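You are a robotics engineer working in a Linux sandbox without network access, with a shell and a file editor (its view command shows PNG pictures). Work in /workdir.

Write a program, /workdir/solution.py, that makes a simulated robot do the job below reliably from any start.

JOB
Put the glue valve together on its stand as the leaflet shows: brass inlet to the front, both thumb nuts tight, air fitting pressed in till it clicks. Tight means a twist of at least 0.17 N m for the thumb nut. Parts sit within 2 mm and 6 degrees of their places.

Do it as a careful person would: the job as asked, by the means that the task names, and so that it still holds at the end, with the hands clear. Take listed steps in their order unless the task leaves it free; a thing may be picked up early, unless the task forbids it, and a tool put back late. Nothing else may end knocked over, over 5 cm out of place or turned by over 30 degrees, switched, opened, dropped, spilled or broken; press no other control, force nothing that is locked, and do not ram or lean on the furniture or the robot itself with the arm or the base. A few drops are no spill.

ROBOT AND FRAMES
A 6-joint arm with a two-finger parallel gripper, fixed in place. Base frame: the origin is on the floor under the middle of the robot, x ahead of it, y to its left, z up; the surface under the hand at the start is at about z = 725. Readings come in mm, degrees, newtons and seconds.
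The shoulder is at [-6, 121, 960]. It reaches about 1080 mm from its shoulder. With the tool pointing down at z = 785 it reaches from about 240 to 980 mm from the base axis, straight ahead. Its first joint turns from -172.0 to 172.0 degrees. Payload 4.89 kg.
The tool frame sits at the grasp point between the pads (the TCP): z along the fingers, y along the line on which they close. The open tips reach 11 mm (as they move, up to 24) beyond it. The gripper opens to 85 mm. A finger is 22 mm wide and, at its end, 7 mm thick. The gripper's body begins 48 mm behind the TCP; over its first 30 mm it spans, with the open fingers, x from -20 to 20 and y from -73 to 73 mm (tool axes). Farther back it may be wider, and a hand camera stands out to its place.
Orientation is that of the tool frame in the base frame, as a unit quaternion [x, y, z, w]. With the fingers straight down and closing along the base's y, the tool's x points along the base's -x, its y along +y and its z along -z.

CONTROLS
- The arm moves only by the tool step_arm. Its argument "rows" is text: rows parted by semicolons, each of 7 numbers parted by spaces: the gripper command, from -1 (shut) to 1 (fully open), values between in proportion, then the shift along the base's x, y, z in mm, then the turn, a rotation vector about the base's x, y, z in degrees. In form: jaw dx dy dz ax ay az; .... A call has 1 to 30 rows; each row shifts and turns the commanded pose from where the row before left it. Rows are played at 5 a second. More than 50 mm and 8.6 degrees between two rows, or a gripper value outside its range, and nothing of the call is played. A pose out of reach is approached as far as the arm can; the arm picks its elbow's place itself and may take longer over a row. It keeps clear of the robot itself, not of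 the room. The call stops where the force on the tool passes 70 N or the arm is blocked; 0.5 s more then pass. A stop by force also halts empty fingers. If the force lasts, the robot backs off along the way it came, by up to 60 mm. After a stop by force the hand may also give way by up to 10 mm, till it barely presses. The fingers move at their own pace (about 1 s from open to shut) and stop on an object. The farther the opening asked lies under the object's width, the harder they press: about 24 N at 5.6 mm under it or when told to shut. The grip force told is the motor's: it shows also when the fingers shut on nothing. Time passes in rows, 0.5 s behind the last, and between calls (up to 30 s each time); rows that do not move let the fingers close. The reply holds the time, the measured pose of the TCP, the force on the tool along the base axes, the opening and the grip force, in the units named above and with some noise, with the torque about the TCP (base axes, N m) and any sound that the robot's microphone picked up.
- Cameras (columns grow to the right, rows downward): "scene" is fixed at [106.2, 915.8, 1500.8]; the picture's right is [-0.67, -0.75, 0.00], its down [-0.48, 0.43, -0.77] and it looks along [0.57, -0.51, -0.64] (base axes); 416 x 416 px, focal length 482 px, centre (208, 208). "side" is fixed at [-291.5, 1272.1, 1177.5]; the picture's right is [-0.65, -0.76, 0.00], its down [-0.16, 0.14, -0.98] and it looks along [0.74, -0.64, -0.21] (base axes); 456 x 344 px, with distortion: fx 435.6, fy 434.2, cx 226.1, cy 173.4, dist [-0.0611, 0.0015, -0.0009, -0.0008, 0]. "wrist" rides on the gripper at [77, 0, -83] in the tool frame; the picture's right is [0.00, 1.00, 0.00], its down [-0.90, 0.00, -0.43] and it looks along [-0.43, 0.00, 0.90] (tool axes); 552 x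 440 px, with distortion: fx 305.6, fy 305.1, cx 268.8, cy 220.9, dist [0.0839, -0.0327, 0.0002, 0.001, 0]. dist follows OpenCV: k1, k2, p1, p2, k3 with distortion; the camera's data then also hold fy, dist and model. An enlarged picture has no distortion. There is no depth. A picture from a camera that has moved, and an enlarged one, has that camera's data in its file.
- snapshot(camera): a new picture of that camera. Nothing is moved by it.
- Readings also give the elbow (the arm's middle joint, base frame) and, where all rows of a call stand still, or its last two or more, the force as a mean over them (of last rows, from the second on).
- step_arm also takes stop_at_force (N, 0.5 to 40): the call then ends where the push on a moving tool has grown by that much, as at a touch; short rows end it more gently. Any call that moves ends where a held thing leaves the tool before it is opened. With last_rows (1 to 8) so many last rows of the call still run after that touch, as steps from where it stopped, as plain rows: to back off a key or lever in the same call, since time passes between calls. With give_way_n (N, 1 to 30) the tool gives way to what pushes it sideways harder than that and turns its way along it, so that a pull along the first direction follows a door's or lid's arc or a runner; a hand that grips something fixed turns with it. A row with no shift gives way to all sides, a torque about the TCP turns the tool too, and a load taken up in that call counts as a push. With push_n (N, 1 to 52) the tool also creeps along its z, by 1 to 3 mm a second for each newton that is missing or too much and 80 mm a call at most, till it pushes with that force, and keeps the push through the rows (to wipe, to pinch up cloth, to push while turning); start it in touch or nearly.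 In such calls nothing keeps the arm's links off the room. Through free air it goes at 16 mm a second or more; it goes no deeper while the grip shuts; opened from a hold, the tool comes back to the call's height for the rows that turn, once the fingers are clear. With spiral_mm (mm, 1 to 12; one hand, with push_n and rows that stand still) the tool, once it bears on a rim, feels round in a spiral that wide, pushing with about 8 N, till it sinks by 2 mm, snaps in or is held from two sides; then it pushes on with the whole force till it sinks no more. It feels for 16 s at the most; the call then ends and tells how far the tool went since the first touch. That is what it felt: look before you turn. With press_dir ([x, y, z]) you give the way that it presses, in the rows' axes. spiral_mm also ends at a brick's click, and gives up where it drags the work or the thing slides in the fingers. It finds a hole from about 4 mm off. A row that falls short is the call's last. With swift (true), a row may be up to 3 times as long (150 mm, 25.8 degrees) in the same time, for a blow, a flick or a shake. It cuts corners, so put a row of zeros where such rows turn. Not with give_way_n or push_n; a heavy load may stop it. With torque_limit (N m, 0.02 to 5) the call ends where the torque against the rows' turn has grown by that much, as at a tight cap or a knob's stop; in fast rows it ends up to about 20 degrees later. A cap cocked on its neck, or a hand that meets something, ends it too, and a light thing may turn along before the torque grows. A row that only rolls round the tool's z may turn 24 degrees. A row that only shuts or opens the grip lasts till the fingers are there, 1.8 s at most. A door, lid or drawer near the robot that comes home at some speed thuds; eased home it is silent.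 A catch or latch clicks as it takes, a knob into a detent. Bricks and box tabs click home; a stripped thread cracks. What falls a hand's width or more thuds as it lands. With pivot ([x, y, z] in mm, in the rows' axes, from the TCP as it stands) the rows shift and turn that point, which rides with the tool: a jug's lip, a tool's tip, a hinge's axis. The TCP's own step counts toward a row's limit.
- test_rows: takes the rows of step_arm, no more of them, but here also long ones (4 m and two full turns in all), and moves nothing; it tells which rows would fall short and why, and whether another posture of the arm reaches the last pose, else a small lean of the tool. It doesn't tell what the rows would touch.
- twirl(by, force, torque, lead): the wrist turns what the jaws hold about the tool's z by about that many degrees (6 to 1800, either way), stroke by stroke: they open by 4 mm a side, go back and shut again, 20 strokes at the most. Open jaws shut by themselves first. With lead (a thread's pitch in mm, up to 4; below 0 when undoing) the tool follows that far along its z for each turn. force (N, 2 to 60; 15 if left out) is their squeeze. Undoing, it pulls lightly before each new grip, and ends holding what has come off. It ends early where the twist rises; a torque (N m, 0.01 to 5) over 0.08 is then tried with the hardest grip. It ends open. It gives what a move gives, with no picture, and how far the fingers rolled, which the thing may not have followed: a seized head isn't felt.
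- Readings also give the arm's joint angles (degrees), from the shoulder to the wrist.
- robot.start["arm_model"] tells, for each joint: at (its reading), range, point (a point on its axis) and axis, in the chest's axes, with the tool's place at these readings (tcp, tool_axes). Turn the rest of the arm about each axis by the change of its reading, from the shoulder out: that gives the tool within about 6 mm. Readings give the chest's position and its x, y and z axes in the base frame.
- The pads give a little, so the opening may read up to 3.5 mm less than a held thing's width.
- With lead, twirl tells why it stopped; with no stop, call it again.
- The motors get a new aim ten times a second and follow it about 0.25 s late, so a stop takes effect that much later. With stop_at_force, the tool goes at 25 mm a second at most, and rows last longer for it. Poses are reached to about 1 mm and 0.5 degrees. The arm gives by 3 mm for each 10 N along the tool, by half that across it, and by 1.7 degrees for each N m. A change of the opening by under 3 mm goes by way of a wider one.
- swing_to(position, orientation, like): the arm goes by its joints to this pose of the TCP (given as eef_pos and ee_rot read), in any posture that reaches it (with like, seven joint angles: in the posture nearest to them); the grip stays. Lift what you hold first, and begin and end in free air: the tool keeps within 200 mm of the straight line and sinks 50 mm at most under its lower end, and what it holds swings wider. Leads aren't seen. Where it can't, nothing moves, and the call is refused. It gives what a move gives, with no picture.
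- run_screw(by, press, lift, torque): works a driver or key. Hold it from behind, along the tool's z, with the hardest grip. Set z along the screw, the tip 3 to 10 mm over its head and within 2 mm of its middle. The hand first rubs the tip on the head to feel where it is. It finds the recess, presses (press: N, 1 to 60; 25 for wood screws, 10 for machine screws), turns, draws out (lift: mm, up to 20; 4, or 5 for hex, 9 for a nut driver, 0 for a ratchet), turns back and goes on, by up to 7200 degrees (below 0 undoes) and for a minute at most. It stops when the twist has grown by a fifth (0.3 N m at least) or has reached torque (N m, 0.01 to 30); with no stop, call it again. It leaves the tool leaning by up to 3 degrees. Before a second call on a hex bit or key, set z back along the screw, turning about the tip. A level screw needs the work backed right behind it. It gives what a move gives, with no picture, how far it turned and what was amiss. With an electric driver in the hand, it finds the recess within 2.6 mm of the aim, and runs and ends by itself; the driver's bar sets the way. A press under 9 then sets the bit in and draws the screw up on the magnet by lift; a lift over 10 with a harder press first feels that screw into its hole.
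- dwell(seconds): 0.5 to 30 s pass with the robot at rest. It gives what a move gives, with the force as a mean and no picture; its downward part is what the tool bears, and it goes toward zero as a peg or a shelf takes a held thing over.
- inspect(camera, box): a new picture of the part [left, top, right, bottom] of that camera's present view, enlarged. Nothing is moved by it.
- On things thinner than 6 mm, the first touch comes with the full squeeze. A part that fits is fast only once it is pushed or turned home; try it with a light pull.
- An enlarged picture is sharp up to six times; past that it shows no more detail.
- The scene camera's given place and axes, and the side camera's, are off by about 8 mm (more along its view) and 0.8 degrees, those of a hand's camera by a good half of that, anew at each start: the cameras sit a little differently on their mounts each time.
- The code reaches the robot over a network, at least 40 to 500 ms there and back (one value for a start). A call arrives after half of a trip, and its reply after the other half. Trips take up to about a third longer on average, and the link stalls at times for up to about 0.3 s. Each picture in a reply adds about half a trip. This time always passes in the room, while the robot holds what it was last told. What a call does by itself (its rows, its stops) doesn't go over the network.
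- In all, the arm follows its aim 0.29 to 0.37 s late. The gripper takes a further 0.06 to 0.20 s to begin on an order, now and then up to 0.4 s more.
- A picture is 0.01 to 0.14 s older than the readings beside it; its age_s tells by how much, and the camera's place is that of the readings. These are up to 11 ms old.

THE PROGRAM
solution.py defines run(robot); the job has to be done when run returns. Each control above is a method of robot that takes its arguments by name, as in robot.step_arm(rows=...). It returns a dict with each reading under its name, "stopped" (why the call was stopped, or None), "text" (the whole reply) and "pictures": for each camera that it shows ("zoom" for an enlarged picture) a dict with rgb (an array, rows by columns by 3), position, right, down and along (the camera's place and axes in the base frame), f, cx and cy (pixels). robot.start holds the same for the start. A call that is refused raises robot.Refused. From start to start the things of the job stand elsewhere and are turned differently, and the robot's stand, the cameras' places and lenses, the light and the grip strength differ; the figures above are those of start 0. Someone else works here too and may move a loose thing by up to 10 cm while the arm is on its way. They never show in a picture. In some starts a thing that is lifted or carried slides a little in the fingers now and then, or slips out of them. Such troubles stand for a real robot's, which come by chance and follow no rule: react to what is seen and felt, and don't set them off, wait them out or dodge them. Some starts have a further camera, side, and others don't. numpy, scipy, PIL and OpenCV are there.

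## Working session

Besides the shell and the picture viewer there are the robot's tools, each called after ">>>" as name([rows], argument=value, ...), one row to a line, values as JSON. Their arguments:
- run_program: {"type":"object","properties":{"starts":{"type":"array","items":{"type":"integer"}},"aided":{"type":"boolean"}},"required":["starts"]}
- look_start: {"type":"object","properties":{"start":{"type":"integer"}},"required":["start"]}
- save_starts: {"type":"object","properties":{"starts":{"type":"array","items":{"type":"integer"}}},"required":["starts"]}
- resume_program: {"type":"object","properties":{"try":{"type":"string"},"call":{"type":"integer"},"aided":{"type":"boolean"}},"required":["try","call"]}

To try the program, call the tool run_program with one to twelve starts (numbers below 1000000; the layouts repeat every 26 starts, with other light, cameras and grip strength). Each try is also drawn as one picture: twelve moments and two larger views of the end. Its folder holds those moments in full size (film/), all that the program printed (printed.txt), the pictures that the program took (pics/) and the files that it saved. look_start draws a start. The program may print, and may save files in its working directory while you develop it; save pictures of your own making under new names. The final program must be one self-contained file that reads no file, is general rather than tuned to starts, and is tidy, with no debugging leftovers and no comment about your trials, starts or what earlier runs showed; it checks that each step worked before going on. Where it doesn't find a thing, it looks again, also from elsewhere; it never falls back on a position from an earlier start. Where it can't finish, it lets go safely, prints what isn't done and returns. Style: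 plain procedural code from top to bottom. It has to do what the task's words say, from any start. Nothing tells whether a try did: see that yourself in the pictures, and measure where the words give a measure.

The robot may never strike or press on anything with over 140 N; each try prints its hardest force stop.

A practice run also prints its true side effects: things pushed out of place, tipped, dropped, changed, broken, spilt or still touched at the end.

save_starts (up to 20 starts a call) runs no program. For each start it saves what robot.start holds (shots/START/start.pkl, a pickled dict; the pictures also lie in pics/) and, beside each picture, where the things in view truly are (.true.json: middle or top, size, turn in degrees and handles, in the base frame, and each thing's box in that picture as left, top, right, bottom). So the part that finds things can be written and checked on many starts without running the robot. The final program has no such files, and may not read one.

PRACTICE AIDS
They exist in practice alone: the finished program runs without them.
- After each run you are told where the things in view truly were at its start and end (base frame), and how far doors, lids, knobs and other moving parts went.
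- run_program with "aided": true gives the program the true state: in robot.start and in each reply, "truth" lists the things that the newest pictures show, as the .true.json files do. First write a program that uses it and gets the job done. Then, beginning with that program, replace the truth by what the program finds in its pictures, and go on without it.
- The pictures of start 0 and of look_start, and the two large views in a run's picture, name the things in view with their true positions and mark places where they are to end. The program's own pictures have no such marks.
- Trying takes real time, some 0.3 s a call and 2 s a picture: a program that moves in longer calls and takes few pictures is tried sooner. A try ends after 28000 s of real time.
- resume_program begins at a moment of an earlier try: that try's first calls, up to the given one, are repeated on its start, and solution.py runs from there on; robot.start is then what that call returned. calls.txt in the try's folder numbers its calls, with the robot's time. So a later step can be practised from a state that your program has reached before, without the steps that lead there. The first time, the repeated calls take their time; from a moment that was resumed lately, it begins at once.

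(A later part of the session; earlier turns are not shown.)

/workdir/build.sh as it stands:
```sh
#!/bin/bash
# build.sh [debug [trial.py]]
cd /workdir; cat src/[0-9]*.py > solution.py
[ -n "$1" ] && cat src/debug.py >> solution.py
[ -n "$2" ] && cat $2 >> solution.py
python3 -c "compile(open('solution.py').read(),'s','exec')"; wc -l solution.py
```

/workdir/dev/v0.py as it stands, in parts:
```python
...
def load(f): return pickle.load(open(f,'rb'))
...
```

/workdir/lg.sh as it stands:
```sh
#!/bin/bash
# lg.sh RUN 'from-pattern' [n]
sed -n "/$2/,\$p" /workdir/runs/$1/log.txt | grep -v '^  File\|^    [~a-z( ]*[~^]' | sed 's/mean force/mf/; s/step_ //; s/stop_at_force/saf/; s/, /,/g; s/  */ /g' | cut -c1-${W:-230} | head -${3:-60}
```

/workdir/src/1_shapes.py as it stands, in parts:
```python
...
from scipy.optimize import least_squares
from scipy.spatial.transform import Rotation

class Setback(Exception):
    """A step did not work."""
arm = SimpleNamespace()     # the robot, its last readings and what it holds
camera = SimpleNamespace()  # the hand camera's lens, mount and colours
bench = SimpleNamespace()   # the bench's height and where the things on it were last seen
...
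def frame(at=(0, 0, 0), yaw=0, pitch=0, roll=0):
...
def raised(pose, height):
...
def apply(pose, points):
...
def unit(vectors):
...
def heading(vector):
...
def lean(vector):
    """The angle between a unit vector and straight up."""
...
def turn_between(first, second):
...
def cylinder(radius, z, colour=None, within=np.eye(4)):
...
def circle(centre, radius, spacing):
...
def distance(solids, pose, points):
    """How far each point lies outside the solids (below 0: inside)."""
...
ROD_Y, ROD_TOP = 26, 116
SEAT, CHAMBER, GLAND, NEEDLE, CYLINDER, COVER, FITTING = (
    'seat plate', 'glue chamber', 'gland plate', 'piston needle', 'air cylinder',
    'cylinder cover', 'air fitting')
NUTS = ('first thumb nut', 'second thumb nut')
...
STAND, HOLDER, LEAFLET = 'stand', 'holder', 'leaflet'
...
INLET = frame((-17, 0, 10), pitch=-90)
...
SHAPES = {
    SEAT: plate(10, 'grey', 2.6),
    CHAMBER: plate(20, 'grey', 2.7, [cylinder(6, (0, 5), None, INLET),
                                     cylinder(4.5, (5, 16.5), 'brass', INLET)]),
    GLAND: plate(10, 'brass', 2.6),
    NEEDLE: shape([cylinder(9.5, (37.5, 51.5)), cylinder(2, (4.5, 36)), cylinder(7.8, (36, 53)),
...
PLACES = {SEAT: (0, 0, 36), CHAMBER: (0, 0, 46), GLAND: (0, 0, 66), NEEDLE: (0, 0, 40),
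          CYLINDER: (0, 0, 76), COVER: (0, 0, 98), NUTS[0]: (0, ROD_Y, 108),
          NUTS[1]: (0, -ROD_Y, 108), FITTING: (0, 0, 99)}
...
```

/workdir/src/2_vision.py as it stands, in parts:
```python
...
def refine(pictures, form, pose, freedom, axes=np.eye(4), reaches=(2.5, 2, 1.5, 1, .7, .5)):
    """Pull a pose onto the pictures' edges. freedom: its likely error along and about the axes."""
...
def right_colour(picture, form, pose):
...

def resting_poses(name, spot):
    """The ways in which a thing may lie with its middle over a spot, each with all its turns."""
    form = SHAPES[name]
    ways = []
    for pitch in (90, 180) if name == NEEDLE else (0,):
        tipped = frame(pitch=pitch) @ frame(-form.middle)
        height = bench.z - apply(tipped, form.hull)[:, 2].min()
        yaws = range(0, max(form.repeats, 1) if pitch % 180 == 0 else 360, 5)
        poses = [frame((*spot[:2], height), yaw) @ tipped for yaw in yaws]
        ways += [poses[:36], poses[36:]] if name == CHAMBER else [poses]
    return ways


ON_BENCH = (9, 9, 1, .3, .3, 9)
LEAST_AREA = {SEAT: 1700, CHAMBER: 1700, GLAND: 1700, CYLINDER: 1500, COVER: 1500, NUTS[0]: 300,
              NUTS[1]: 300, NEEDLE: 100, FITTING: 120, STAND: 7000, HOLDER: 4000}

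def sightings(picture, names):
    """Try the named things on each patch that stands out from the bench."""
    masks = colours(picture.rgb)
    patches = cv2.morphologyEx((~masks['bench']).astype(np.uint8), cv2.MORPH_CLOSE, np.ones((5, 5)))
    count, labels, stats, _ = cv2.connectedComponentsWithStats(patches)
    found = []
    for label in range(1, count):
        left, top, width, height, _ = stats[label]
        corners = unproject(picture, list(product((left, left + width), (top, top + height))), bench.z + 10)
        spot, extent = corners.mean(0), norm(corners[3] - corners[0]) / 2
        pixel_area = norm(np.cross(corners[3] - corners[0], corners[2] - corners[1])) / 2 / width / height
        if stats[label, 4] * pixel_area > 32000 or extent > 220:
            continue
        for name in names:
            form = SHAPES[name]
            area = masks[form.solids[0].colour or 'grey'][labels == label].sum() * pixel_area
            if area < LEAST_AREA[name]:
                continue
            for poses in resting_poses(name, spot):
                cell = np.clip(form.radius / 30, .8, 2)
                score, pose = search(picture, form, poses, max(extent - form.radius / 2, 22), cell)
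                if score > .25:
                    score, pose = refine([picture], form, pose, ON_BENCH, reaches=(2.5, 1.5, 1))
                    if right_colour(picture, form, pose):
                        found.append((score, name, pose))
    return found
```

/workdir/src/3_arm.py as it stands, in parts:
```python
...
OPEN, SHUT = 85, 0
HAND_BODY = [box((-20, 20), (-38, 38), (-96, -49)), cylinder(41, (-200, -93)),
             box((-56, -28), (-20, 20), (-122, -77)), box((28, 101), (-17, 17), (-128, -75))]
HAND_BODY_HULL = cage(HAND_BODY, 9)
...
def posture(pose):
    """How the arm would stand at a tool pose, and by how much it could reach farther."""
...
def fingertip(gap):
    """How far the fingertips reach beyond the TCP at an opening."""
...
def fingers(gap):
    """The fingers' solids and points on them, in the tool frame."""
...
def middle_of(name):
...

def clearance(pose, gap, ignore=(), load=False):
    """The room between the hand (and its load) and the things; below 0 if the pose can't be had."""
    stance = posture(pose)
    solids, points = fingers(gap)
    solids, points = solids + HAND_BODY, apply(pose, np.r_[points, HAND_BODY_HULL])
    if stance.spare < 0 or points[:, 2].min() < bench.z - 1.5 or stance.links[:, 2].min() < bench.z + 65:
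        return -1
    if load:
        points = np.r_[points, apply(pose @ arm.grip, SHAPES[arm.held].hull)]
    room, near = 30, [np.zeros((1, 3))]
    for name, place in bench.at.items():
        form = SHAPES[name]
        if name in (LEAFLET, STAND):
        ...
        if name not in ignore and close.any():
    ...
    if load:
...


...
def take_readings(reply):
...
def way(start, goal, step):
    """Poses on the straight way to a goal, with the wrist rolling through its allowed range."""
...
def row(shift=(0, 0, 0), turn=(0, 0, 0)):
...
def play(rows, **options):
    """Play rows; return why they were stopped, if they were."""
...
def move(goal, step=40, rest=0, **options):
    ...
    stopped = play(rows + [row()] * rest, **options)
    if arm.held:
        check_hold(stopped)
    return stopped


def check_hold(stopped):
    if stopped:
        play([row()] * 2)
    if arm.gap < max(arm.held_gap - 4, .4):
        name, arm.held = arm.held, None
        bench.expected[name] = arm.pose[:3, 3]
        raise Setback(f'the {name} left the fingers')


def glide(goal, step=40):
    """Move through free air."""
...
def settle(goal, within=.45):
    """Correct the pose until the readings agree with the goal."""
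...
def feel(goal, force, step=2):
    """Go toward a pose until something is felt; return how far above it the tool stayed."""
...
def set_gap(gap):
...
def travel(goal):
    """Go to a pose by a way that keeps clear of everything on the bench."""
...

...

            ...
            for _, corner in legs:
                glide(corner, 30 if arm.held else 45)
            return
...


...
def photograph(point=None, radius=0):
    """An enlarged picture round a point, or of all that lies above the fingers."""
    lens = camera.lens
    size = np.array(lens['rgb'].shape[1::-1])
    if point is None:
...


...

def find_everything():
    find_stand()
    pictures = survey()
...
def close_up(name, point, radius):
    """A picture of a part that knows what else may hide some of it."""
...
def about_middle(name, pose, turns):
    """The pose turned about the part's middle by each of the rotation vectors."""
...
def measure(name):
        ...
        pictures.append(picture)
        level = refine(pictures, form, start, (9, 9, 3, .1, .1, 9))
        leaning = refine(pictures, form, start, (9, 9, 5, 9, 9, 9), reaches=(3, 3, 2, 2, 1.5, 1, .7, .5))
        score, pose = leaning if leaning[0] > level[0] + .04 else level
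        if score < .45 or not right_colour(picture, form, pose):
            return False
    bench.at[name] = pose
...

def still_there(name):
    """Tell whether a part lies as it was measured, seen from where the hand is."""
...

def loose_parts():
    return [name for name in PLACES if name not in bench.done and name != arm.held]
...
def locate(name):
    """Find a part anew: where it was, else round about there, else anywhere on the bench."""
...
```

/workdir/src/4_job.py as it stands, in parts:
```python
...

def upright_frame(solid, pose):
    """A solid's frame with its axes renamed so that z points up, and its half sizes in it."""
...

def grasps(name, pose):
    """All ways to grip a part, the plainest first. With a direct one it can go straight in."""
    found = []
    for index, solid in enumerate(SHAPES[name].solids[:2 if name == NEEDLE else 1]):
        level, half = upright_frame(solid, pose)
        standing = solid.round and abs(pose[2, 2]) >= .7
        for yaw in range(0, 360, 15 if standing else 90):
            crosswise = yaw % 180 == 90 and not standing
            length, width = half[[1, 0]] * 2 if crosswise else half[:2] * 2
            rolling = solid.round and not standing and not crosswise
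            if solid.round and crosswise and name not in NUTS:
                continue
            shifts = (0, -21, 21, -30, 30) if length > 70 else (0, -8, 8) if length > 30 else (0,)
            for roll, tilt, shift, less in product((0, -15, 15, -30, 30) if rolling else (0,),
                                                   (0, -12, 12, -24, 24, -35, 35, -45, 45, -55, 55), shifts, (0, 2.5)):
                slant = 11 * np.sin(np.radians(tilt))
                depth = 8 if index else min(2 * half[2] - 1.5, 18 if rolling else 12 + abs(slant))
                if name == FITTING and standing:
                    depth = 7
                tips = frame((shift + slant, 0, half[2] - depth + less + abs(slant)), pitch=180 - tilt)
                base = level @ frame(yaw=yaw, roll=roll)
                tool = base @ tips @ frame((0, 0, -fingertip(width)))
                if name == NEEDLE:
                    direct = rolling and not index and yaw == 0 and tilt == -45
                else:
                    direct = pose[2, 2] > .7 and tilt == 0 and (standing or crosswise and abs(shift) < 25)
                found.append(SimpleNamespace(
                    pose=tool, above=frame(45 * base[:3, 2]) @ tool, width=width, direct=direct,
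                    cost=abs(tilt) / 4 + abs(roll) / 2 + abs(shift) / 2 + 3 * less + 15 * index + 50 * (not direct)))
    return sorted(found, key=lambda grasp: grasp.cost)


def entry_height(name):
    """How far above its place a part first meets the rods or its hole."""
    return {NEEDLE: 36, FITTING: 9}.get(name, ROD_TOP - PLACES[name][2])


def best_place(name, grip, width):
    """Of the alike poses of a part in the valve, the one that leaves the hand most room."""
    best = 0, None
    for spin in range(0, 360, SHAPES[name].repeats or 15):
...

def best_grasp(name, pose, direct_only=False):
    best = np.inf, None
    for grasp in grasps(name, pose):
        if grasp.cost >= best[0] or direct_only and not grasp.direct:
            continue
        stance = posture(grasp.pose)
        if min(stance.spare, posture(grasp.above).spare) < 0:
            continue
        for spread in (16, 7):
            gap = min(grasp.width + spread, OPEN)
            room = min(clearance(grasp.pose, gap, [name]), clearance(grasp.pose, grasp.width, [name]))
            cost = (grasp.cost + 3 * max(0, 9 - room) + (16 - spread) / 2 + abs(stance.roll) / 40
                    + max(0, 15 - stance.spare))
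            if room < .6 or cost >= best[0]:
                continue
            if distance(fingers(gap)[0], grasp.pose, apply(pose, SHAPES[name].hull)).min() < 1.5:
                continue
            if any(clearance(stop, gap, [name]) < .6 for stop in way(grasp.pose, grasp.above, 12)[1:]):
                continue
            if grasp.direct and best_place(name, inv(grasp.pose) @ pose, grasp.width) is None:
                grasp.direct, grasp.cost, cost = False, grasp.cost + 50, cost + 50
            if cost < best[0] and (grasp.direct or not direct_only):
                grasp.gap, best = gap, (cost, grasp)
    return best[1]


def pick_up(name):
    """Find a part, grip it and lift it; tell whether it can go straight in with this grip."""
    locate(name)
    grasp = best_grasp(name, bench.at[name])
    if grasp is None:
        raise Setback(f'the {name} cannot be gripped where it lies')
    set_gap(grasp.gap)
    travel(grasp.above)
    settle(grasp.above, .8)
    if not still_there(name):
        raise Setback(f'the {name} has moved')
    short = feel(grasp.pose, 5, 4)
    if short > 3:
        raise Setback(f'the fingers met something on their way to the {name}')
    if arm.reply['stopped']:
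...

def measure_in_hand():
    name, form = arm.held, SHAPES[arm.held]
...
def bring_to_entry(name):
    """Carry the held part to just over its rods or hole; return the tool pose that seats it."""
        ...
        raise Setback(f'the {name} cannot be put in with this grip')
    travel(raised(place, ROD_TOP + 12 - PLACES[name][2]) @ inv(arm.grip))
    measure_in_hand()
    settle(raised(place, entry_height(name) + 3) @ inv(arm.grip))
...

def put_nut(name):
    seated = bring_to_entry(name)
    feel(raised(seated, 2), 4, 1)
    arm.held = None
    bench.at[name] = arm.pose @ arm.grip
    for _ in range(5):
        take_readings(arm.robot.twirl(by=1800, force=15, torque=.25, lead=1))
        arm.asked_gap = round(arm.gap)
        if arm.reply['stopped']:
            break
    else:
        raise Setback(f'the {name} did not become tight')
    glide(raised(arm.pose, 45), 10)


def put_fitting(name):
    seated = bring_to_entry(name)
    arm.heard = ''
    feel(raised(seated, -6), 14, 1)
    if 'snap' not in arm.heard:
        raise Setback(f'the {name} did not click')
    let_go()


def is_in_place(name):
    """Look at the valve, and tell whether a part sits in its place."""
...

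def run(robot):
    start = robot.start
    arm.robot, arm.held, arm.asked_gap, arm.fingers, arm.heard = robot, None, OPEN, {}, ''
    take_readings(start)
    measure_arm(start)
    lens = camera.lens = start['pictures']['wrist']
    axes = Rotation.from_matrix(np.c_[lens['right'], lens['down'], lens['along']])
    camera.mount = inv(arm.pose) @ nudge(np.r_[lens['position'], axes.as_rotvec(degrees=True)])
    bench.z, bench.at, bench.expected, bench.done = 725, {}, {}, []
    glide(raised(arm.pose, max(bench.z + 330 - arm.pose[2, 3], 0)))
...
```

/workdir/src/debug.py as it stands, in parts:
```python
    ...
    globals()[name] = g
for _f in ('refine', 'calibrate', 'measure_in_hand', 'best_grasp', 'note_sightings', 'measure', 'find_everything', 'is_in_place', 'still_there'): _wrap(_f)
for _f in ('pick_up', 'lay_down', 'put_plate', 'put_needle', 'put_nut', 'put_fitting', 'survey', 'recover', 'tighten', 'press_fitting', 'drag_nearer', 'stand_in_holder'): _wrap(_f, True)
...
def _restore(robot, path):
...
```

View /workdir/pics/a.png

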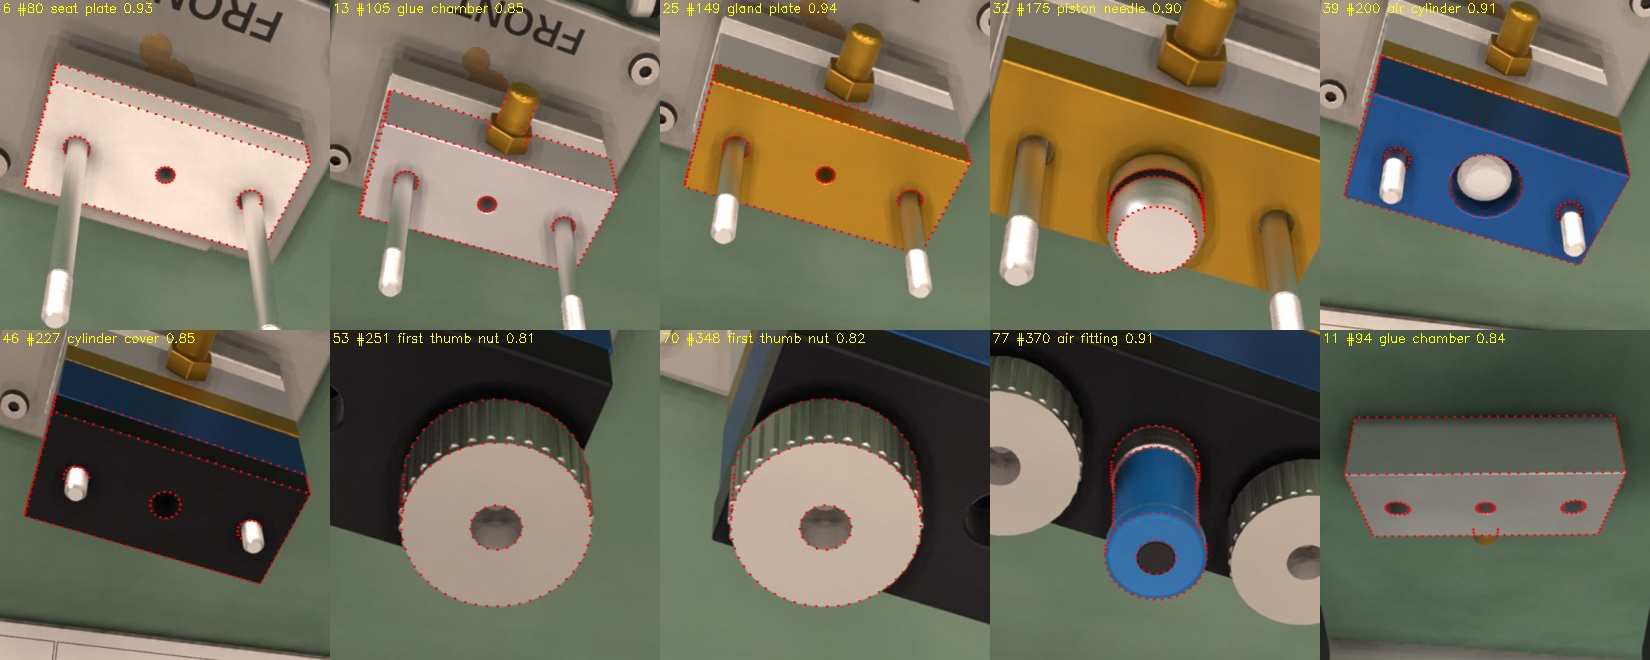

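```bash
cd /workdir && cat > dev/c1.py <<'E'
import re,sys,glob,json,numpy as np
for run in sys.argv[1:]:
    calls=[l.split() for l in open(f'runs/{run}/calls.txt') if l[0].isdigit()]
    ins=[int(l[0]) for l in calls if l[-1]=='inspect']
    pos={int(m[1]):eval(m[2]) for m in re.finditer(r'#(\d+) \w+ \d+x .*?-> (\[.*?\])',open(f'runs/{run}/log.txt').read())}
    A=[];B=[];K=[]
    for k,f in zip(ins,sorted(glob.glob(f'runs/{run}/pics/*zoom.json'))):
        d=json.load(open(f)); R=np.c_[d['right'],d['down'],d['along']]
        if k-1 in pos: A.append(np.c_[np.eye(3),R]); B.append(np.array(d['position'])-pos[k-1]); K.append(k)
    x=np.linalg.lstsq(np.vstack(A),np.hstack(B),rcond=None)[0]; r=(np.vstack(A)@x-np.hstack(B)).reshape(-1,3)
    n=np.linalg.norm(r,axis=1)
    print(run,x.round(2),np.median(n).round(2),[(K[i],r[i].round(1).tolist()) for i in n.argsort()[-4:]])
E
python3 dev/c1.py 015_start{0,1,2,3,4,6}; grep -h -B1 'measure (' runs/015_start[0-46]/log.txt | grep refine | cut -c1-110 | head -40
```

```text
015_start0 [-1.3800e+00 -8.4000e-01 -6.1000e-01  3.0000e-02 -3.3620e+01 -1.0815e+02] 0.3 [(3, [-0.3, -0.1, -0.4]), (45, [0.0, 0.2, -0.5]), (17, [-0.3, -0.3, 0.2]), (35, [-0.4, 0.1, 0.3])]
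015_start1 [-1.9200e+00  1.4900e+00 -7.8000e-01  3.0000e-02 -3.3660e+01 -1.0806e+02] 0.29 [(33, [-0.2, 0.5, 0.1]), (82, [-0.4, -0.2, -0.3]), (104, [-0.3, 0.5, 0.0]), (25, [-0.0, -0.6, -0.2])]
015_start2 [   1.11    1.9    -0.56   -0.11  -33.75 -107.86] 0.23 [(27, [-0.1, 0.4, -0.2]), (3, [0.3, -0.3, -0.2]), (25, [-0.1, -0.1, -0.5]), (7, [-0.5, -0.4, 0.2])]
015_start3 [ 1.6400e+00  1.1000e-01 -5.2000e-01  6.0000e-02 -3.3660e+01 -1.0804e+02] 0.29 [(75, [-0.6, -0.1, -0.1]), (23, [0.3, -0.5, 0.2]), (21, [0.1, 0.0, -0.7]), (57, [0.0, 0.0, -1.0])]
015_start4 [ 2.3500e+00  3.9000e-01 -6.9000e-01 -1.0000e-02 -3.3650e+01 -1.0805e+02] 0.26 [(85, [-0.2, -0.0, -0.4]), (9, [0.0, -0.3, -0.4]), (68, [0.2, 0.1, 0.4]), (19, [-0.7, 0.0, 0.4])]
015_start6 [-1.4200e+00  1.0200e+00 -7.4000e-01 -1.0000e-02 -3.3590e+01 -1.0815e+02] 0.26 [(179, [0.4, -0.2, 0.1]), (319, [-0.2, -0.5, -0.1]), (207, [-0.0, 0.4, -0.4]), (125, [-0.0, 0.5, 0.4])]
    refine o3 #57 seat plate 2 (0.97,[651.6 516.3 724.9 | z135.3 x-0.0 y0.3]) moved 0.8
    refine o10 #89 glue chamber 2 (0.78,[807.6 677.9 723.1 | z-161.5 x-0.6 y1.0]) moved 3.0
    refine o15 #99 glue chamber 2 (0.78,[807.6 678.0 722.7 | z-161.1 x-1.2 y1.1]) moved 0.5
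    refine o20 #106 glue chamber 2 (0.82,[807.4 678.0 723.5 | z-161.6 x-0.4 y1.0]) moved 1.1
    refine o25 #114 glue chamber 2 (0.76,[807.5 678.2 722.6 | z-161.5 x-0.6 y1.1]) moved 0.9
    refine o30 #122 glue chamber 2 (0.76,[807.6 678.5 722.7 | z-161.7 x-0.4 y1.2]) moved 0.6
    refine o35 #129 glue chamber 2 (0.77,[808.0 678.3 722.7 | z-161.5 x-0.6 y1.3]) moved 0.2
    refine o3 #57 seat plate 2 (0.98,[868.6 262.8 725.0 | z75.9 x0.6 y-0.5]) moved 0.3
    refine o10 #82 glue chamber 2 (0.89,[533.3 368.1 724.6 | z-168.4 x0.1 y0.7]) moved 1.0
    refine o17 #106 gland plate 2 (0.90,[794.4 655.4 725.0 | z154.8 x-0.0 y-2.7]) moved 0.4
    refine o3 #57 seat plate 2 (0.96,[596.0 492.5 725.3 | z69.6 x-0.6 y0.2]) moved 0.7
    refine o8 #76 seat plate 2 (0.95,[613.9 473.2 725.3 | z100.8 x-0.8 y-4.9]) moved 0.9
    refine o15 #104 glue chamber 2 (0.89,[770.2 372.9 725.1 | z-60.1 x0.6 y-0.4]) moved 1.1
    refine o22 #128 gland plate 2 (0.93,[645.0 765.4 724.5 | z60.2 x0.9 y0.5]) moved 0.3
    refine o3 #59 seat plate 2 (0.97,[770.6 408.0 724.9 | z78.4 x0.5 y-0.8]) moved 2.6
    refine o8 #75 seat plate 2 (0.96,[770.3 408.4 725.9 | z77.1 x0.1 y-0.1]) moved 1.5
    refine o15 #102 glue chamber 2 (0.90,[718.4 578.1 724.9 | z-138.1 x0.5 y-0.5]) moved 1.2
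    refine o22 #128 gland plate 2 (0.96,[516.1 836.1 725.2 | z21.6 x0.5 y-0.4]) moved 0.3
    refine o3 #58 seat plate 2 (0.97,[591.8 549.2 725.4 | z28.8 x-0.6 y-0.3]) moved 0.2
    refine o6 #66 seat plate 1 (0.06,[607.5 541.7 725.7 | z30.4 x1.2 y0.2]) moved 1.8
    refine o10 #72 seat plate 2 (0.98,[642.9 472.9 725.3 | z22.9 x0.6 y-0.1]) moved 1.3
    refine o17 #101 glue chamber 2 (0.89,[741.6 675.1 725.0 | z170.7 x-0.7 y-0.3]) moved 0.9
    refine o3 #57 seat plate 2 (0.98,[627.1 710.3 725.1 | z41.1 x-0.4 y0.3]) moved 0.3
    refine o10 #84 glue chamber 2 (0.91,[513.9 422.3 725.3 | z-4.4 x0.1 y-0.4]) moved 0.8
    refine o17 #109 gland plate 2 (0.95,[707.2 525.7 724.4 | z88.3 x-0.8 y3.4]) moved 0.5
    refine o22 #125 gland plate 2 (0.91,[706.1 526.5 725.0 | z88.8 x-0.6 y-0.2]) moved 0.8
    refine o29 #155 piston needle 2 (0.85,[622.4 335.2 734.4 | z107.2 x0.0 y89.4]) moved 0.7
    refine o36 #179 air cylinder 2 (0.91,[631.7 109.4 725.0 | z61.5 x-0.3 y-0.6]) moved 1.1
    refine o43 #204 cylinder cover 2 (0.74,[536.9 299.3 725.4 | z38.0 x0.2 y1.0]) moved 0.6
    refine o50 #231 first thumb nut 2 (0.82,[482.5 553.0 725.5 | z11.9 x-0.7 y-0.1]) moved 0.4
    refine o57 #255 first thumb nut 2 (0.84,[659.9 599.4 724.3 | z11.9 x-0.4 y0.1]) moved 1.4
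    refine o62 #273 first thumb nut 2 (0.69,[664.1 494.7 724.9 | z-8.1 x0.0 y-0.0]) moved 0.5
    refine o67 #321 first thumb nut 2 (0.73,[666.3 463.9 726.7 | z-12.0 x-0.3 y-1.0]) moved 1.3
    refine o74 #352 air fitting 2 (0.89,[711.6 200.7 755.9 | z-3.9 x1.5 y-3.1]) moved 1.6
```

```bash
cd /workdir && python3 - <<'E'
p='src/1_shapes.py'; s=open(p).read()
s=s.replace("cylinder(4.5, (5, 16.5), 'brass', INLET)","cylinder(4.5, (5, 18), 'brass', INLET)")
s+='''

def on_floor(name, pose, spot):
    """A pose shifted so that the thing's middle is over a spot and its lowest point level with it."""
    form = SHAPES[name]
    foot = np.r_[apply(pose, form.middle)[:2], apply(pose, form.hull)[:, 2].min()]
    return frame(spot - foot) @ pose


def ways_to_lie(name):
    """The ways in which a thing can rest, each with the quarter turns that it is from ready."""
    if name in (NEEDLE, FITTING):
        return [(0, frame(pitch=90)), (1, frame(pitch=180))] + [(0, frame())] * (name == FITTING)
    ways = [(0, frame())]
    if name in PLACES:
        ways += [(1, frame(pitch=90)), (2, frame(pitch=180))]
    return ways
'''
open(p,'w').write(s)

p='src/2_vision.py'; s=open(p).read()
a=s.index("def resting_poses"); b=s.index("ON_BENCH =")
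s=s[:a]+'''def resting_poses(name, spot, fallen):
    """The poses in which a thing may lie over a spot, in groups that differ by their turn alone."""
    form, groups = SHAPES[name], []
    for _, tipped in ways_to_lie(name)[:None if fallen or name == NEEDLE else 1]:
        on_side = abs(tipped[2, 2]) < .5
        yaws = range(0, 360 if on_side and not form.repeats else max(form.repeats, 1), 5)
        poses = [on_floor(name, frame(yaw=yaw) @ tipped, np.r_[spot[:2], bench.z]) for yaw in yaws]
        groups += [poses[:36], poses[36:]] if name == CHAMBER else [poses]
    return groups


'''+s[b:]
s=s.replace("ON_BENCH = (9, 9, 1, .3, .3, 9)","ON_BENCH = (9, 9, .005, .02, .02, 9)")
s=s.replace("def sightings(picture, names):","def sightings(picture, names):").replace("resting_poses(name, spot):\n                cell","resting_poses(name, spot, name in bench.fallen):\n                cell")
s=s.replace("if area < LEAST_AREA[name]:","if area < LEAST_AREA[name] / (4 if name in bench.fallen else 1):")
open(p,'w').write(s)

p='src/3_arm.py'; s=open(p).read()
s=s.replace('''    lens = camera.lens
    size =''','''    play([row()])
    lens = camera.lens
    size =''')
s=s.replace('''    if arm.held:
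        check_hold(stopped)
    return stopped


def check_hold(stopped):
    if stopped:
        play([row()] * 2)
    if arm.gap < max(arm.held_gap - 4, .4):
        name, arm.held = arm.held, None
        bench.expected[name] = arm.pose[:3, 3]
        raise Setback(f'the {name} left the fingers')
''','''    if arm.held and stopped:
        play([row()])
    if arm.held and arm.gap < max(arm.held_gap - 4, .4):
        name, arm.held = arm.held, None
        back = (poses[0] - arm.pose)[:3, 3]
        bench.expected[name] = apply(arm.pose @ arm.grip, SHAPES[name].middle) + unit(back) * min(norm(back), 2 * step)
        bench.fallen |= set(NUTS) if name in NUTS else {name}
        raise Setback(f'the {name} left the fingers')
    return stopped
''')
s=s.replace("glide(corner, 30 if arm.held else 45)","glide(corner, 20 if arm.held else 45)")
s=s.replace('''        level = refine(pictures, form, start, (9, 9, 3, .1, .1, 9))
        leaning = refine(pictures, form, start, (9, 9, 5, 9, 9, 9), reaches=(3, 3, 2, 2, 1.5, 1, .7, .5))
        score, pose = leaning if leaning[0] > level[0] + .04 else level
        if score < .45 or not right_colour(picture, form, pose):
''','''        level_score, level = refine(pictures, form, start, ON_BENCH)
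        score, pose = refine(pictures, form, start, (9, 9, 5, 9, 9, 9), reaches=(3, 3, 2, 2, 1.5, 1, .7, .5))
        if score < level_score + .04 or abs(apply(pose, form.hull) - apply(level, form.hull))[:, 2].max() < 3.5:
            pose = level
        if max(score, level_score) < .45 or not right_colour(picture, form, pose):
''')
a=s.index("def still_there"); b=s.index("def loose_parts")
s=s[:a]+'''def last_look(name):
    """From where the hand is, see by how much a part lies off its measured place."""
    form, pose = SHAPES[name], bench.at[name]
    score, seen = refine([close_up(name, middle_of(name), form.radius + 12)], form, pose, ON_BENCH)
    shift = apply(seen, form.middle) - middle_of(name)
    if score < .45 or norm(shift) > 3:
        raise Setback(f'the {name} has moved')
    return frame(shift)


'''+s[b:]
open(p,'w').write(s)

p='src/4_job.py'; s=open(p).read()
a=s.index("def grasps("); b=s.index("def entry_height")
s=s[:a]+'''def grasps(name, pose):
    """All ways to grip a part, the plainest first. With a direct one it can go straight in."""
    found = []
    for index, solid in enumerate(SHAPES[name].solids[:2 if name in (NEEDLE, FITTING) else 1]):
        level, half = upright_frame(solid, pose)
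        standing = solid.round and abs(pose[2, 2]) >= .7
        lying = solid.round and not standing
        shank, cap = (index == 1 and name == kind for kind in (NEEDLE, FITTING))
        if name == FITTING and standing and pose[2, 2] > 0 and not cap:
            continue
        for yaw in range(0, 360, 15 if standing else 180 if lying else 90):
            crosswise = yaw % 180 == 90 and not standing
            length, width = half[[1, 0]] * 2 if crosswise else half[:2] * 2
            shifts = (0, -21, 21, -30, 30) if length > 70 else (0, -8, 8) if length > 30 else (0, -5.5, 5.5)
            rolls = (0, -15, 15, -30, 30) if lying else (0,)
            for roll, tilt, shift, less in product(rolls, TILTS, shifts, (0, 2.5)):
                slant = 11 * np.sin(np.radians(tilt))
                depth = 8 if shank else 7 if cap and standing else min(2 * half[2] - 1.5, 22 if lying else 12 + abs(slant))
                tips = frame((shift + slant, 0, half[2] - depth + less + abs(slant)), pitch=180 - tilt)
                base = level @ frame(yaw=yaw, roll=roll)
                tool = base @ tips @ frame((0, 0, -fingertip(width)))
                off_axis = lean(-pose[:3, :3].T @ tool[:3, 2])
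                if name in (NEEDLE, FITTING) and lying:
                    direct = abs(off_axis - 45) < 1 and not shank
                else:
                    direct = off_axis < 1 and width < 40 and abs(shift) < (1 if standing else 25)
                found.append(SimpleNamespace(
                    pose=tool, above=frame(45 * base[:3, 2]) @ tool, width=width, direct=direct,
                    cost=abs(tilt) / 4 + abs(roll) / 2 + abs(shift) / 2 + 3 * less + 15 * shank + 50 * (not direct)))
    return sorted(found, key=lambda grasp: grasp.cost)


def next_rest(name, grip, width):
    """The readiest way in which a part can be laid down with a grip, and its quarter turns from ready."""
    spins = [-heading(inv(grip)[:, 2])] if not SHAPES[name].repeats else range(0, 360, SHAPES[name].repeats)
    for (turns, tipped), spin in product(ways_to_lie(name)[:1 if name in (NEEDLE, FITTING) else 3], spins):
        rest = on_floor(name, tipped @ frame(yaw=spin), np.zeros(3))
        tool = rest @ inv(grip)
        if lean(-tool[:3, 2]) < 58 and apply(tool, fingers(width)[1])[:, 2].min() > -1:
            return turns, rest
    return 3, None


'''+s[b:]
s=s.replace("def upright_frame(solid","TILTS = (0, -12, 12, -24, 24, -35, 35, -45, 45, -55, 55)\n\n\ndef upright_frame(solid")
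a=s.index("def best_grasp("); b=s.index("def measure_in_hand")
s=s[:a]+'''def best_grasp(name, pose, direct_only=False):
    best = np.inf, None
    for grasp in grasps(name, pose):
        if grasp.cost >= best[0] or direct_only and not grasp.direct:
            continue
        stance, grip = posture(grasp.pose), inv(grasp.pose) @ pose
        if min(stance.spare, posture(grasp.above).spare) < 0:
            continue
        detour = 60 * next_rest(name, grip, grasp.width)[0]
        for spread in (16, 7):
            gap = min(grasp.width + spread, OPEN)
            cost = (grasp.cost + detour * (not grasp.direct) + (16 - spread) / 2
                    + abs(stance.roll) / 40 + max(0, 15 - stance.spare))
            if cost >= best[0] or distance(fingers(gap)[0], grasp.pose, apply(pose, SHAPES[name].hull)).min() < 1.5:
                continue
            room = min(clearance(grasp.pose, gap, [name]), clearance(grasp.pose, grasp.width, [name]))
            cost += 3 * max(0, 9 - room)
            if room < .6 or cost >= best[0]:
                continue
            if any(clearance(stop, gap, [name]) < .6 for stop in way(grasp.pose, grasp.above, 12)[1:]):
                continue
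            if grasp.direct and best_place(name, grip, grasp.width) is None:
                grasp.direct, grasp.cost, cost = False, grasp.cost + 50, cost + 50 + detour
            if cost < best[0] and (grasp.direct or not direct_only):
                grasp.gap, best = gap, (cost, grasp)
    return best[1]


def pick_up(name):
    """Find a part, grip it and lift it; tell whether it can go straight in with this grip."""
    locate(name)
    grasp = best_grasp(name, bench.at[name])
    if grasp is None:
        raise Setback(f'the {name} cannot be gripped where it lies')
    set_gap(grasp.gap)
    travel(grasp.above)
    shift = last_look(name)
    settle(shift @ grasp.above, .8)
    if feel(shift @ grasp.pose, 5, 4) > 3:
        raise Setback(f'the fingers met something on their way to the {name}')
    if arm.reply['stopped']:
        move(raised(arm.pose, 1))
    set_gap(SHUT)
    if not max(grasp.width - 4.5, 1) < arm.gap < grasp.width + 3:
        raise Setback(f'the fingers did not close on the {name}')
    arm.held, arm.held_gap, arm.width = name, arm.gap, grasp.width
    arm.grip = inv(arm.pose) @ shift @ bench.at.pop(name)
    glide(shift @ grasp.above, 8)
    return grasp.direct


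def let_go(spread=7):
    """Open the fingers a little and draw them up off the part."""
    name, arm.held = arm.held, None
    bench.at[name] = arm.pose @ arm.grip
    set_gap(min(arm.width + spread, OPEN))
    glide(raised(arm.pose, 45), 10)


def room_on_bench(spots):
    """How far each spot on the bench is from the nearest thing, seen from above."""
    shadows = [apply(place, SHAPES[name].hull)[:, :2] for name, place in bench.at.items()]
    shadows += [(shadow + shadow.mean(0)) / 2 for shadow in shadows]
    return KDTree(np.concatenate(shadows)).query(spots[..., :2])[0]


def carry(goal, climb):
    """Take the held part to a goal, low over free bench for as long as can be, lest it slip."""
    name, form = arm.held, SHAPES[arm.held]
    start, end = (apply(pose @ arm.grip, form.middle)[:2] for pose in (arm.pose, goal))

    def cost(first, last):
        rooms = room_on_bench(np.linspace(first, last, 20))
        return norm(last - first, axis=-1) * (1 + np.clip(form.radius + 15 - rooms, 0, 25).mean(0) / 5)

    def low(spot):
        return on_floor(name, goal @ arm.grip, np.r_[spot, bench.z + 38]) @ inv(arm.grip)

    ring = circle(0, 1, .3)[:, 0, :2]
    feet = end + (np.r_[105 * ring, 140 * ring] if climb else np.zeros((1, 2)))
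    bends = (start + end) / 2 + np.array(list(product(range(-200, 201, 40), repeat=2)))
    costs = cost(start, bends)[:, None] + cost(bends[:, None], feet) + 2 * cost(feet, end)
    free = [clearance(low(foot), arm.gap, load=True) > 12 for foot in feet]
    for index in np.where(free, costs, np.inf).argsort(axis=None)[:40 * any(free)]:
        bend, foot = low(bends[index // len(feet)]), low(feet[index % len(feet)])
        if clearance(bend, arm.gap, load=True) > 12:
            for corner in (bend, foot, raised(foot, goal[2, 3] - foot[2, 3]))[:3 if climb else 1]:
                travel(corner)
            break
    travel(goal)


def lay_down():
    """Lay the held part on a free spot, turned so that it can be gripped well."""
    name = arm.held
    turns, tipped = next_rest(name, arm.grip, arm.width)
    if tipped is None:
        tipped = arm.pose @ arm.grip
    middle = heading(bench.at[STAND][:3, 3] - arm.shoulder)
    spots = np.array([apply(frame((*arm.shoulder[:2], bench.z), middle + bearing), (radius, 0, 0))
                      for bearing in range(-40, 31, 4) for radius in range(480, 780, 40)])
    rooms = room_on_bench(spots)
    costs = norm(spots - arm.pose[:3, 3], axis=1) + 8 * np.maximum(100 - rooms, 0)
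    for spot in spots[[index for index in costs.argsort() if rooms[index] > 60]]:
        rests = [on_floor(name, frame(yaw=yaw) @ tipped, spot) for yaw in range(0, 360, 30)]
        for rest in sorted(rests, key=lambda rest: norm(turn_between(arm.pose @ arm.grip, rest))):
            tool = rest @ inv(arm.grip)
            if min(clearance(raised(tool, height), arm.width + 8) for height in (1, 45)) < 12:
                continue
            if posture(raised(tool, 45)).spare < 15:
                continue
            grasp = best_grasp(name, rest, direct_only=not turns)
            if grasp and posture(grasp.pose).spare > 20 and (
                    grasp.direct or next_rest(name, inv(grasp.pose) @ rest, grasp.width)[0] < turns):
                carry(raised(tool, 38), climb=False)
                measure_in_hand()
                glide(raised(rest @ inv(arm.grip), 26), 10)
                if feel(raised(rest @ inv(arm.grip), -4), 3) > 12:
                    raise Setback(f'something lies where the {name} was to be laid')
                let_go(12)
                bench.at[name] = rest
                return
    raise Setback(f'no free spot was found for the {name}')


'''+s[b:]
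s=s.replace('''    travel(raised(place, ROD_TOP + 12 - PLACES[name][2]) @ inv(arm.grip))
''','''    over = raised(place, ROD_TOP + (22 if name == FITTING else 12) - PLACES[name][2]) @ inv(arm.grip)
    if norm((over - arm.pose)[:2, 3]) > 60:
        carry(over, climb=True)
    else:
        travel(over)
''')
a=s.index("def put_nut("); b=s.index("def put_fitting")
s=s[:a]+'''def put_nut(name):
    """Set a nut on its rod and start its thread with half a turn about the rod."""
    seated = bring_to_entry(name)
    feel(raised(seated, 2), 4, 1)
    pivot = (arm.pose @ arm.grip - arm.pose)[:3, 3]
    play([row((0, 0, -1.5))] + [row((0, 0, -.02), (0, 0, -7))] * 17, pivot=[float(v) for v in pivot], torque_limit=.15)
    arm.held = None
    bench.at[name] = arm.pose @ arm.grip
    set_gap(37)
    tighten(name)


def tighten(name):
    height = max(bench.at[name][2, 3] - bench.z, PLACES[name][2]) + 7 + fingertip(25)
    settle(frame(apply(bench.at[STAND], (*PLACES[name][:2], height)), heading(-arm.pose[:, 0]), 180))
    for _ in range(5):
        take_readings(arm.robot.twirl(by=1800, force=15, torque=.25, lead=1))
        if arm.reply['stopped']:
            break
    else:
        raise Setback(f'the {name} did not become tight')
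    glide(raised(arm.pose, 45), 10)


'''+s[b:]
open(p,'w').write(s)
p='src/1_shapes.py'; s=open(p).read()
s=s.replace("from scipy.spatial.transform","from scipy.spatial import KDTree\nfrom scipy.spatial.transform")
open(p,'w').write(s)
p='src/4_job.py'; s=open(p).read()
s=s.replace("bench.z, bench.at, bench.expected, bench.done = 725, {}, {}, []","bench.z, bench.at, bench.expected, bench.done, bench.fallen = 725, {}, {}, [], set()")
s=s.replace('''def run(robot):
    start = robot.start''','''def prepare(robot):
    start = robot.start''').replace('''    find_everything()
    for name in PLACES:''','''

def run(robot):
    prepare(robot)
    find_everything()
    for name in PLACES:''')
open(p,'w').write(s)
p='src/debug.py'; s=open(p).read()
s=s.replace("'still_there'","'last_look'")
open(p,'w').write(s)
E
cat > trials/flip.py <<'E'
def _trial(robot):
    _restore(robot, '/workdir/runs/015_start6/state53.pkl'); bench.fallen = set()
    global ways_to_lie
    w0 = ways_to_lie
    out = {}
    for name in (COVER, NUTS[0], CYLINDER, CHAMBER):
        for order in ((1, 0, 2), (2, 1, 0)):
            ways_to_lie = lambda n: [(i, w0(n)[k][1]) for i, k in enumerate(order)]
            g0 = grasps
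            def g1(n, p):
                r = g0(n, p)
                for g in r:
                    if g.direct: g.direct = False; g.cost += 50
                return r
            globals()['grasps'] = g1
            try:
                pick_up(name)
                ways_to_lie = lambda n: [(1 if i == 0 else 0, w0(n)[k][1]) for i, k in enumerate(order)]
                b0 = best_grasp
                globals()['best_grasp'] = lambda *a, **k: SimpleNamespace(direct=True, pose=frame((500, 200, 800), 0, 180))
                lay_down()
            except Setback as e:
                print(e)
            globals()['best_grasp'] = b0; globals()['grasps'] = g0; ways_to_lie = w0
        locate(name)
E
ls runs/015_start6/*.pkl; ./build.sh debug trials/flip.py
```

```text
runs/015_start6/state105.pkl
runs/015_start6/state118.pkl
runs/015_start6/state149.pkl
runs/015_start6/state175.pkl
runs/015_start6/state200.pkl
runs/015_start6/state227.pkl
runs/015_start6/state251.pkl
runs/015_start6/state266.pkl
runs/015_start6/state284.pkl
runs/015_start6/state348.pkl
runs/015_start6/state53.pkl
runs/015_start6/state80.pkl
1356 solution.py
```

>>> resume_program(try="runs/015_start6", call=53)

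```text
start 6: the program ran to its end; ended at 237 s after 104 calls; force stops 0; side effects: none; picture: runs/016_start6/film.png
truly, at the start (base frame, mm): seat plate middle [627.0, 711.0, 730.0], turned -49.0 degrees; glue chamber middle [505.0, 423.0, 735.0], turned -94.0 degrees; gland plate middle [707.0, 526.0, 730.0], turned 178.0 degrees; air cylinder middle [632.0, 110.0, 736.0], turned 151.0 degrees; cylinder cover middle [537.0, 300.0, 730.0], turned -52.0 degrees; piston needle middle [615.0, 361.0, 734.0], turned -163.0 degrees; thumb nut middle [660.0, 599.0, 733.0], turned 6.0 degrees; thumb nut middle [483.0, 553.0, 733.0], turned -119.0 degrees; air fitting middle [710.0, 200.0, 774.0], turned 0.0 degrees
truly, at the end (base frame, mm): seat plate middle [627.0, 711.0, 730.0], turned -49.0 degrees; glue chamber middle [505.0, 423.0, 735.0], turned -94.0 degrees; gland plate middle [707.0, 526.0, 730.0], turned 178.0 degrees; air cylinder middle [632.0, 110.0, 736.0], turned 151.0 degrees; cylinder cover middle [497.0, 284.0, 730.0], turned -60.0 degrees; piston needle middle [615.0, 361.0, 734.0], turned -163.0 degrees; thumb nut middle [660.0, 599.0, 733.0], turned 6.0 degrees; thumb nut middle [484.0, 556.0, 733.0], turned -118.0 degrees; air fitting middle [710.0, 200.0, 774.0], turned 0.0 degrees
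no free spot was found for the cylinder cover
the first thumb nut left the fingers
 in enumerate(order)]
                                 ~~~~~^^^
IndexError: list index out of range
```

```bash
cd /workdir && cat > trials/flip.py <<'E'
def _trial(robot):
    _restore(robot, '/workdir/runs/015_start6/state53.pkl'); bench.fallen = set()
    l0 = locate; seen = []
    def l1(name):
        l0(name)
        if name not in seen:
            seen.append(name); bench.at[name] = about_middle(name, bench.at[name], [bench.at[name][:3, 0] * 180])[0]
    globals()['locate'] = l1
    for name in (COVER, CYLINDER, CHAMBER, SEAT):
        for k in range(2):
            try:
                pick_up(name); lay_down()
            except Setback as e:
                print(e)
                if arm.held: return
        locate(name)
E
./build.sh debug trials/flip.py
```

```text
1347 solution.py
```

>>> resume_program(try="runs/015_start6", call=53)

```text
start 6: the program ran to its end; ended at 97 s after 12 calls; force stops 0; side effects: valve cover is still touched; picture: runs/017_start6/film.png
truly, at the start (base frame, mm): seat plate middle [627.0, 711.0, 730.0], turned -49.0 degrees; glue chamber middle [505.0, 423.0, 735.0], turned -94.0 degrees; gland plate middle [707.0, 526.0, 730.0], turned 178.0 degrees; air cylinder middle [632.0, 110.0, 736.0], turned 151.0 degrees; cylinder cover middle [537.0, 300.0, 730.0], turned -52.0 degrees; piston needle middle [615.0, 361.0, 734.0], turned -163.0 degrees; thumb nut middle [660.0, 599.0, 733.0], turned 6.0 degrees; thumb nut middle [483.0, 553.0, 733.0], turned -119.0 degrees; air fitting middle [710.0, 200.0, 774.0], turned 0.0 degrees
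truly, at the end (base frame, mm): seat plate middle [627.0, 711.0, 730.0], turned -49.0 degrees; glue chamber middle [505.0, 423.0, 735.0], turned -94.0 degrees; gland plate middle [707.0, 526.0, 730.0], turned 178.0 degrees; air cylinder middle [632.0, 110.0, 736.0], turned 151.0 degrees; cylinder cover middle [537.0, 299.0, 775.0], turned -53.0 degrees; piston needle middle [615.0, 361.0, 734.0], turned -163.0 degrees; thumb nut middle [660.0, 599.0, 733.0], turned 6.0 degrees; thumb nut middle [483.0, 553.0, 733.0], turned -119.0 degrees; air fitting middle [710.0, 200.0, 774.0], turned 0.0 degrees; leaflet middle [901.0, 403.0, 858.0], turned -80.0 degrees
no free spot was found for the cylinder cover
```

```bash
cd /workdir && ./lg.sh 017_start6 '> pick_up' 400 | grep -v '^ #[0-9]* [0-9]*x d[^{]*$' | cut -c1-150 | head -70
```

```text
> pick_up (cylinder cover) #53 cpu0
 refine o0 #56 cylinder cover 1 (0.77,[537.5 299.4 724.8 | z37.9 x0.0 y-0.1]) moved 0.2
 refine o1 #56 cylinder cover 1 (0.78,[537.5 299.4 725.5 | z37.9 x0.3 y-0.4]) moved 0.7
 refine o2 #59 cylinder cover 2 (0.81,[537.4 299.5 724.8 | z37.9 x0.0 y-0.1]) moved 0.3
 refine o3 #59 cylinder cover 2 (0.83,[537.6 299.4 725.2 | z37.9 x-0.3 y-0.5]) moved 0.4
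 measure (cylinder cover) = True
 best_grasp (cylinder cover) = grasp[539.0 300.7 744.7 | z37.9 x0.0 y-145.1] w74.0 gap85 direct=False cost59 spare206
 refine o4 #62 cylinder cover 1 (0.77,[537.6 299.9 734.8 | z-142.1 x-0.0 y-179.9]) moved 0.5
 last_look (cylinder cover) = [0.2 0.4 0.0 | z-0.0 x0.0 y0.0]
 #63 12x d[ 0.7 0.2 -45.5] {'saf': 5} -> [540.3,301.0,744.5] F[0.6,-0.2,0.0] T[0.0,0.0,0.0] gap85.4 g0.0 
> lay_down () #65 cpu1
!! lay_down: no free spot was found for the cylinder cover #65
end cpu 1.966675191
```

```bash
cd /workdir && cat >> dev/lib.py <<'E'
def restore(path):
    n,a,c,b=pickle.load(open(path,'rb')); vars(arm).update(a); vars(camera).update(c); vars(bench).update(b)
    if not hasattr(bench,'fallen'): bench.fallen=set()
def fp(T):
    e = Rotation.from_matrix(T[:3, :3]).as_euler('ZXY', degrees=True)
    return '[%.1f %.1f %.1f | z%.1f x%.1f y%.1f]' % (*T[:3, 3], *e)
E
cat > dev/f1.py <<'E'
exec(open('/workdir/dev/lib.py').read())
restore('runs/015_start6/state53.pkl')
bench.at={}
for tilt in (-55,-45,-35,35,45,55):
    print(tilt,[int(clearance(frame((560,0,742),yaw,180-tilt),82)) for yaw in range(0,360,30)], [int(posture(frame((560,0,742),yaw,180-tilt)).links[:,2].min()-725) for yaw in range(0,360,30)])
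E
python3 dev/f1.py
```

```text
-55 [30, 30, 30, 30, 30, -1, -1, 30, 30, 30, 30, 30] [130, 130, 130, 130, 94, 60, 61, 102, 130, 130, 130, 130]
-45 [30, 30, 30, 30, 30, 30, 30, 30, 30, 30, 30, 30] [156, 156, 156, 156, 137, 106, 107, 142, 156, 156, 156, 156]
-35 [30, 30, 30, 30, 30, 30, 30, 30, 30, 30, 30, 30] [178, 178, 178, 178, 173, 149, 149, 176, 178, 178, 178, 178]
35 [30, 30, 30, 30, 30, -1, -1, 30, 30, 30, 30, 30] [149, 176, 178, 178, 178, 178, 178, 178, 178, 178, 173, 149]
45 [30, 30, 30, 30, 30, -1, -1, 30, 30, 30, 30, 30] [107, 142, 156, 156, 156, 156, 156, 156, 156, 156, 137, 106]
55 [-1, -1, -1, -1, -1, -1, -1, -1, -1, -1, -1, -1] [61, 102, 130, 130, 130, 130, 130, 130, 130, 130, 94, 60]
```

```bash
cd /workdir && python3 - <<'E'
p='src/3_arm.py'; s=open(p).read()
s=s.replace('''def clearance(pose''','''def clears_floor(pose, gap, floor):
    return (apply(pose, fingers(gap)[1])[:, 2].min() > floor - 1.5
            and apply(pose, HAND_BODY_HULL)[:, 2].min() > floor + 6)


def clearance(pose''')
s=s.replace('''    solids, points = fingers(gap)
    solids, points = solids + HAND_BODY, apply(pose, np.r_[points, HAND_BODY_HULL])
    if stance.spare < 0 or points[:, 2].min() < bench.z - 1.5 or stance.links[:, 2].min() < bench.z + 65:
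        return -1
''','''    if stance.spare < 0 or not clears_floor(pose, gap, bench.z) or stance.links[:, 2].min() < bench.z + 65:
        return -1
    solids, points = fingers(gap)
    solids, points = solids + HAND_BODY, apply(pose, np.r_[points, HAND_BODY_HULL])
''')
open(p,'w').write(s)
p='src/4_job.py'; s=open(p).read()
s=s.replace("apply(tool, fingers(width)[1])[:, 2].min() > -1:","clears_floor(tool, width, .5):")
open(p,'w').write(s)
E
./build.sh debug trials/flip.py
```

```text
1352 solution.py
```

>>> resume_program(try="runs/015_start6", call=53)

```text
start 6: the program ran to its end; ended at 97 s after 12 calls; force stops 0; side effects: valve cover is still touched; picture: runs/018_start6/film.png
truly, at the start (base frame, mm): seat plate middle [627.0, 711.0, 730.0], turned -49.0 degrees; glue chamber middle [505.0, 423.0, 735.0], turned -94.0 degrees; gland plate middle [707.0, 526.0, 730.0], turned 178.0 degrees; air cylinder middle [632.0, 110.0, 736.0], turned 151.0 degrees; cylinder cover middle [537.0, 300.0, 730.0], turned -52.0 degrees; piston needle middle [615.0, 361.0, 734.0], turned -163.0 degrees; thumb nut middle [660.0, 599.0, 733.0], turned 6.0 degrees; thumb nut middle [483.0, 553.0, 733.0], turned -119.0 degrees; air fitting middle [710.0, 200.0, 774.0], turned 0.0 degrees
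truly, at the end (base frame, mm): seat plate middle [627.0, 711.0, 730.0], turned -49.0 degrees; glue chamber middle [505.0, 423.0, 735.0], turned -94.0 degrees; gland plate middle [707.0, 526.0, 730.0], turned 178.0 degrees; air cylinder middle [632.0, 110.0, 736.0], turned 151.0 degrees; cylinder cover middle [538.0, 299.0, 775.0], turned -52.0 degrees; piston needle middle [615.0, 361.0, 734.0], turned -163.0 degrees; thumb nut middle [660.0, 599.0, 733.0], turned 6.0 degrees; thumb nut middle [483.0, 553.0, 733.0], turned -119.0 degrees; air fitting middle [710.0, 200.0, 774.0], turned 0.0 degrees; leaflet middle [901.0, 403.0, 858.0], turned -80.0 degrees
no free spot was found for the cylinder cover
```

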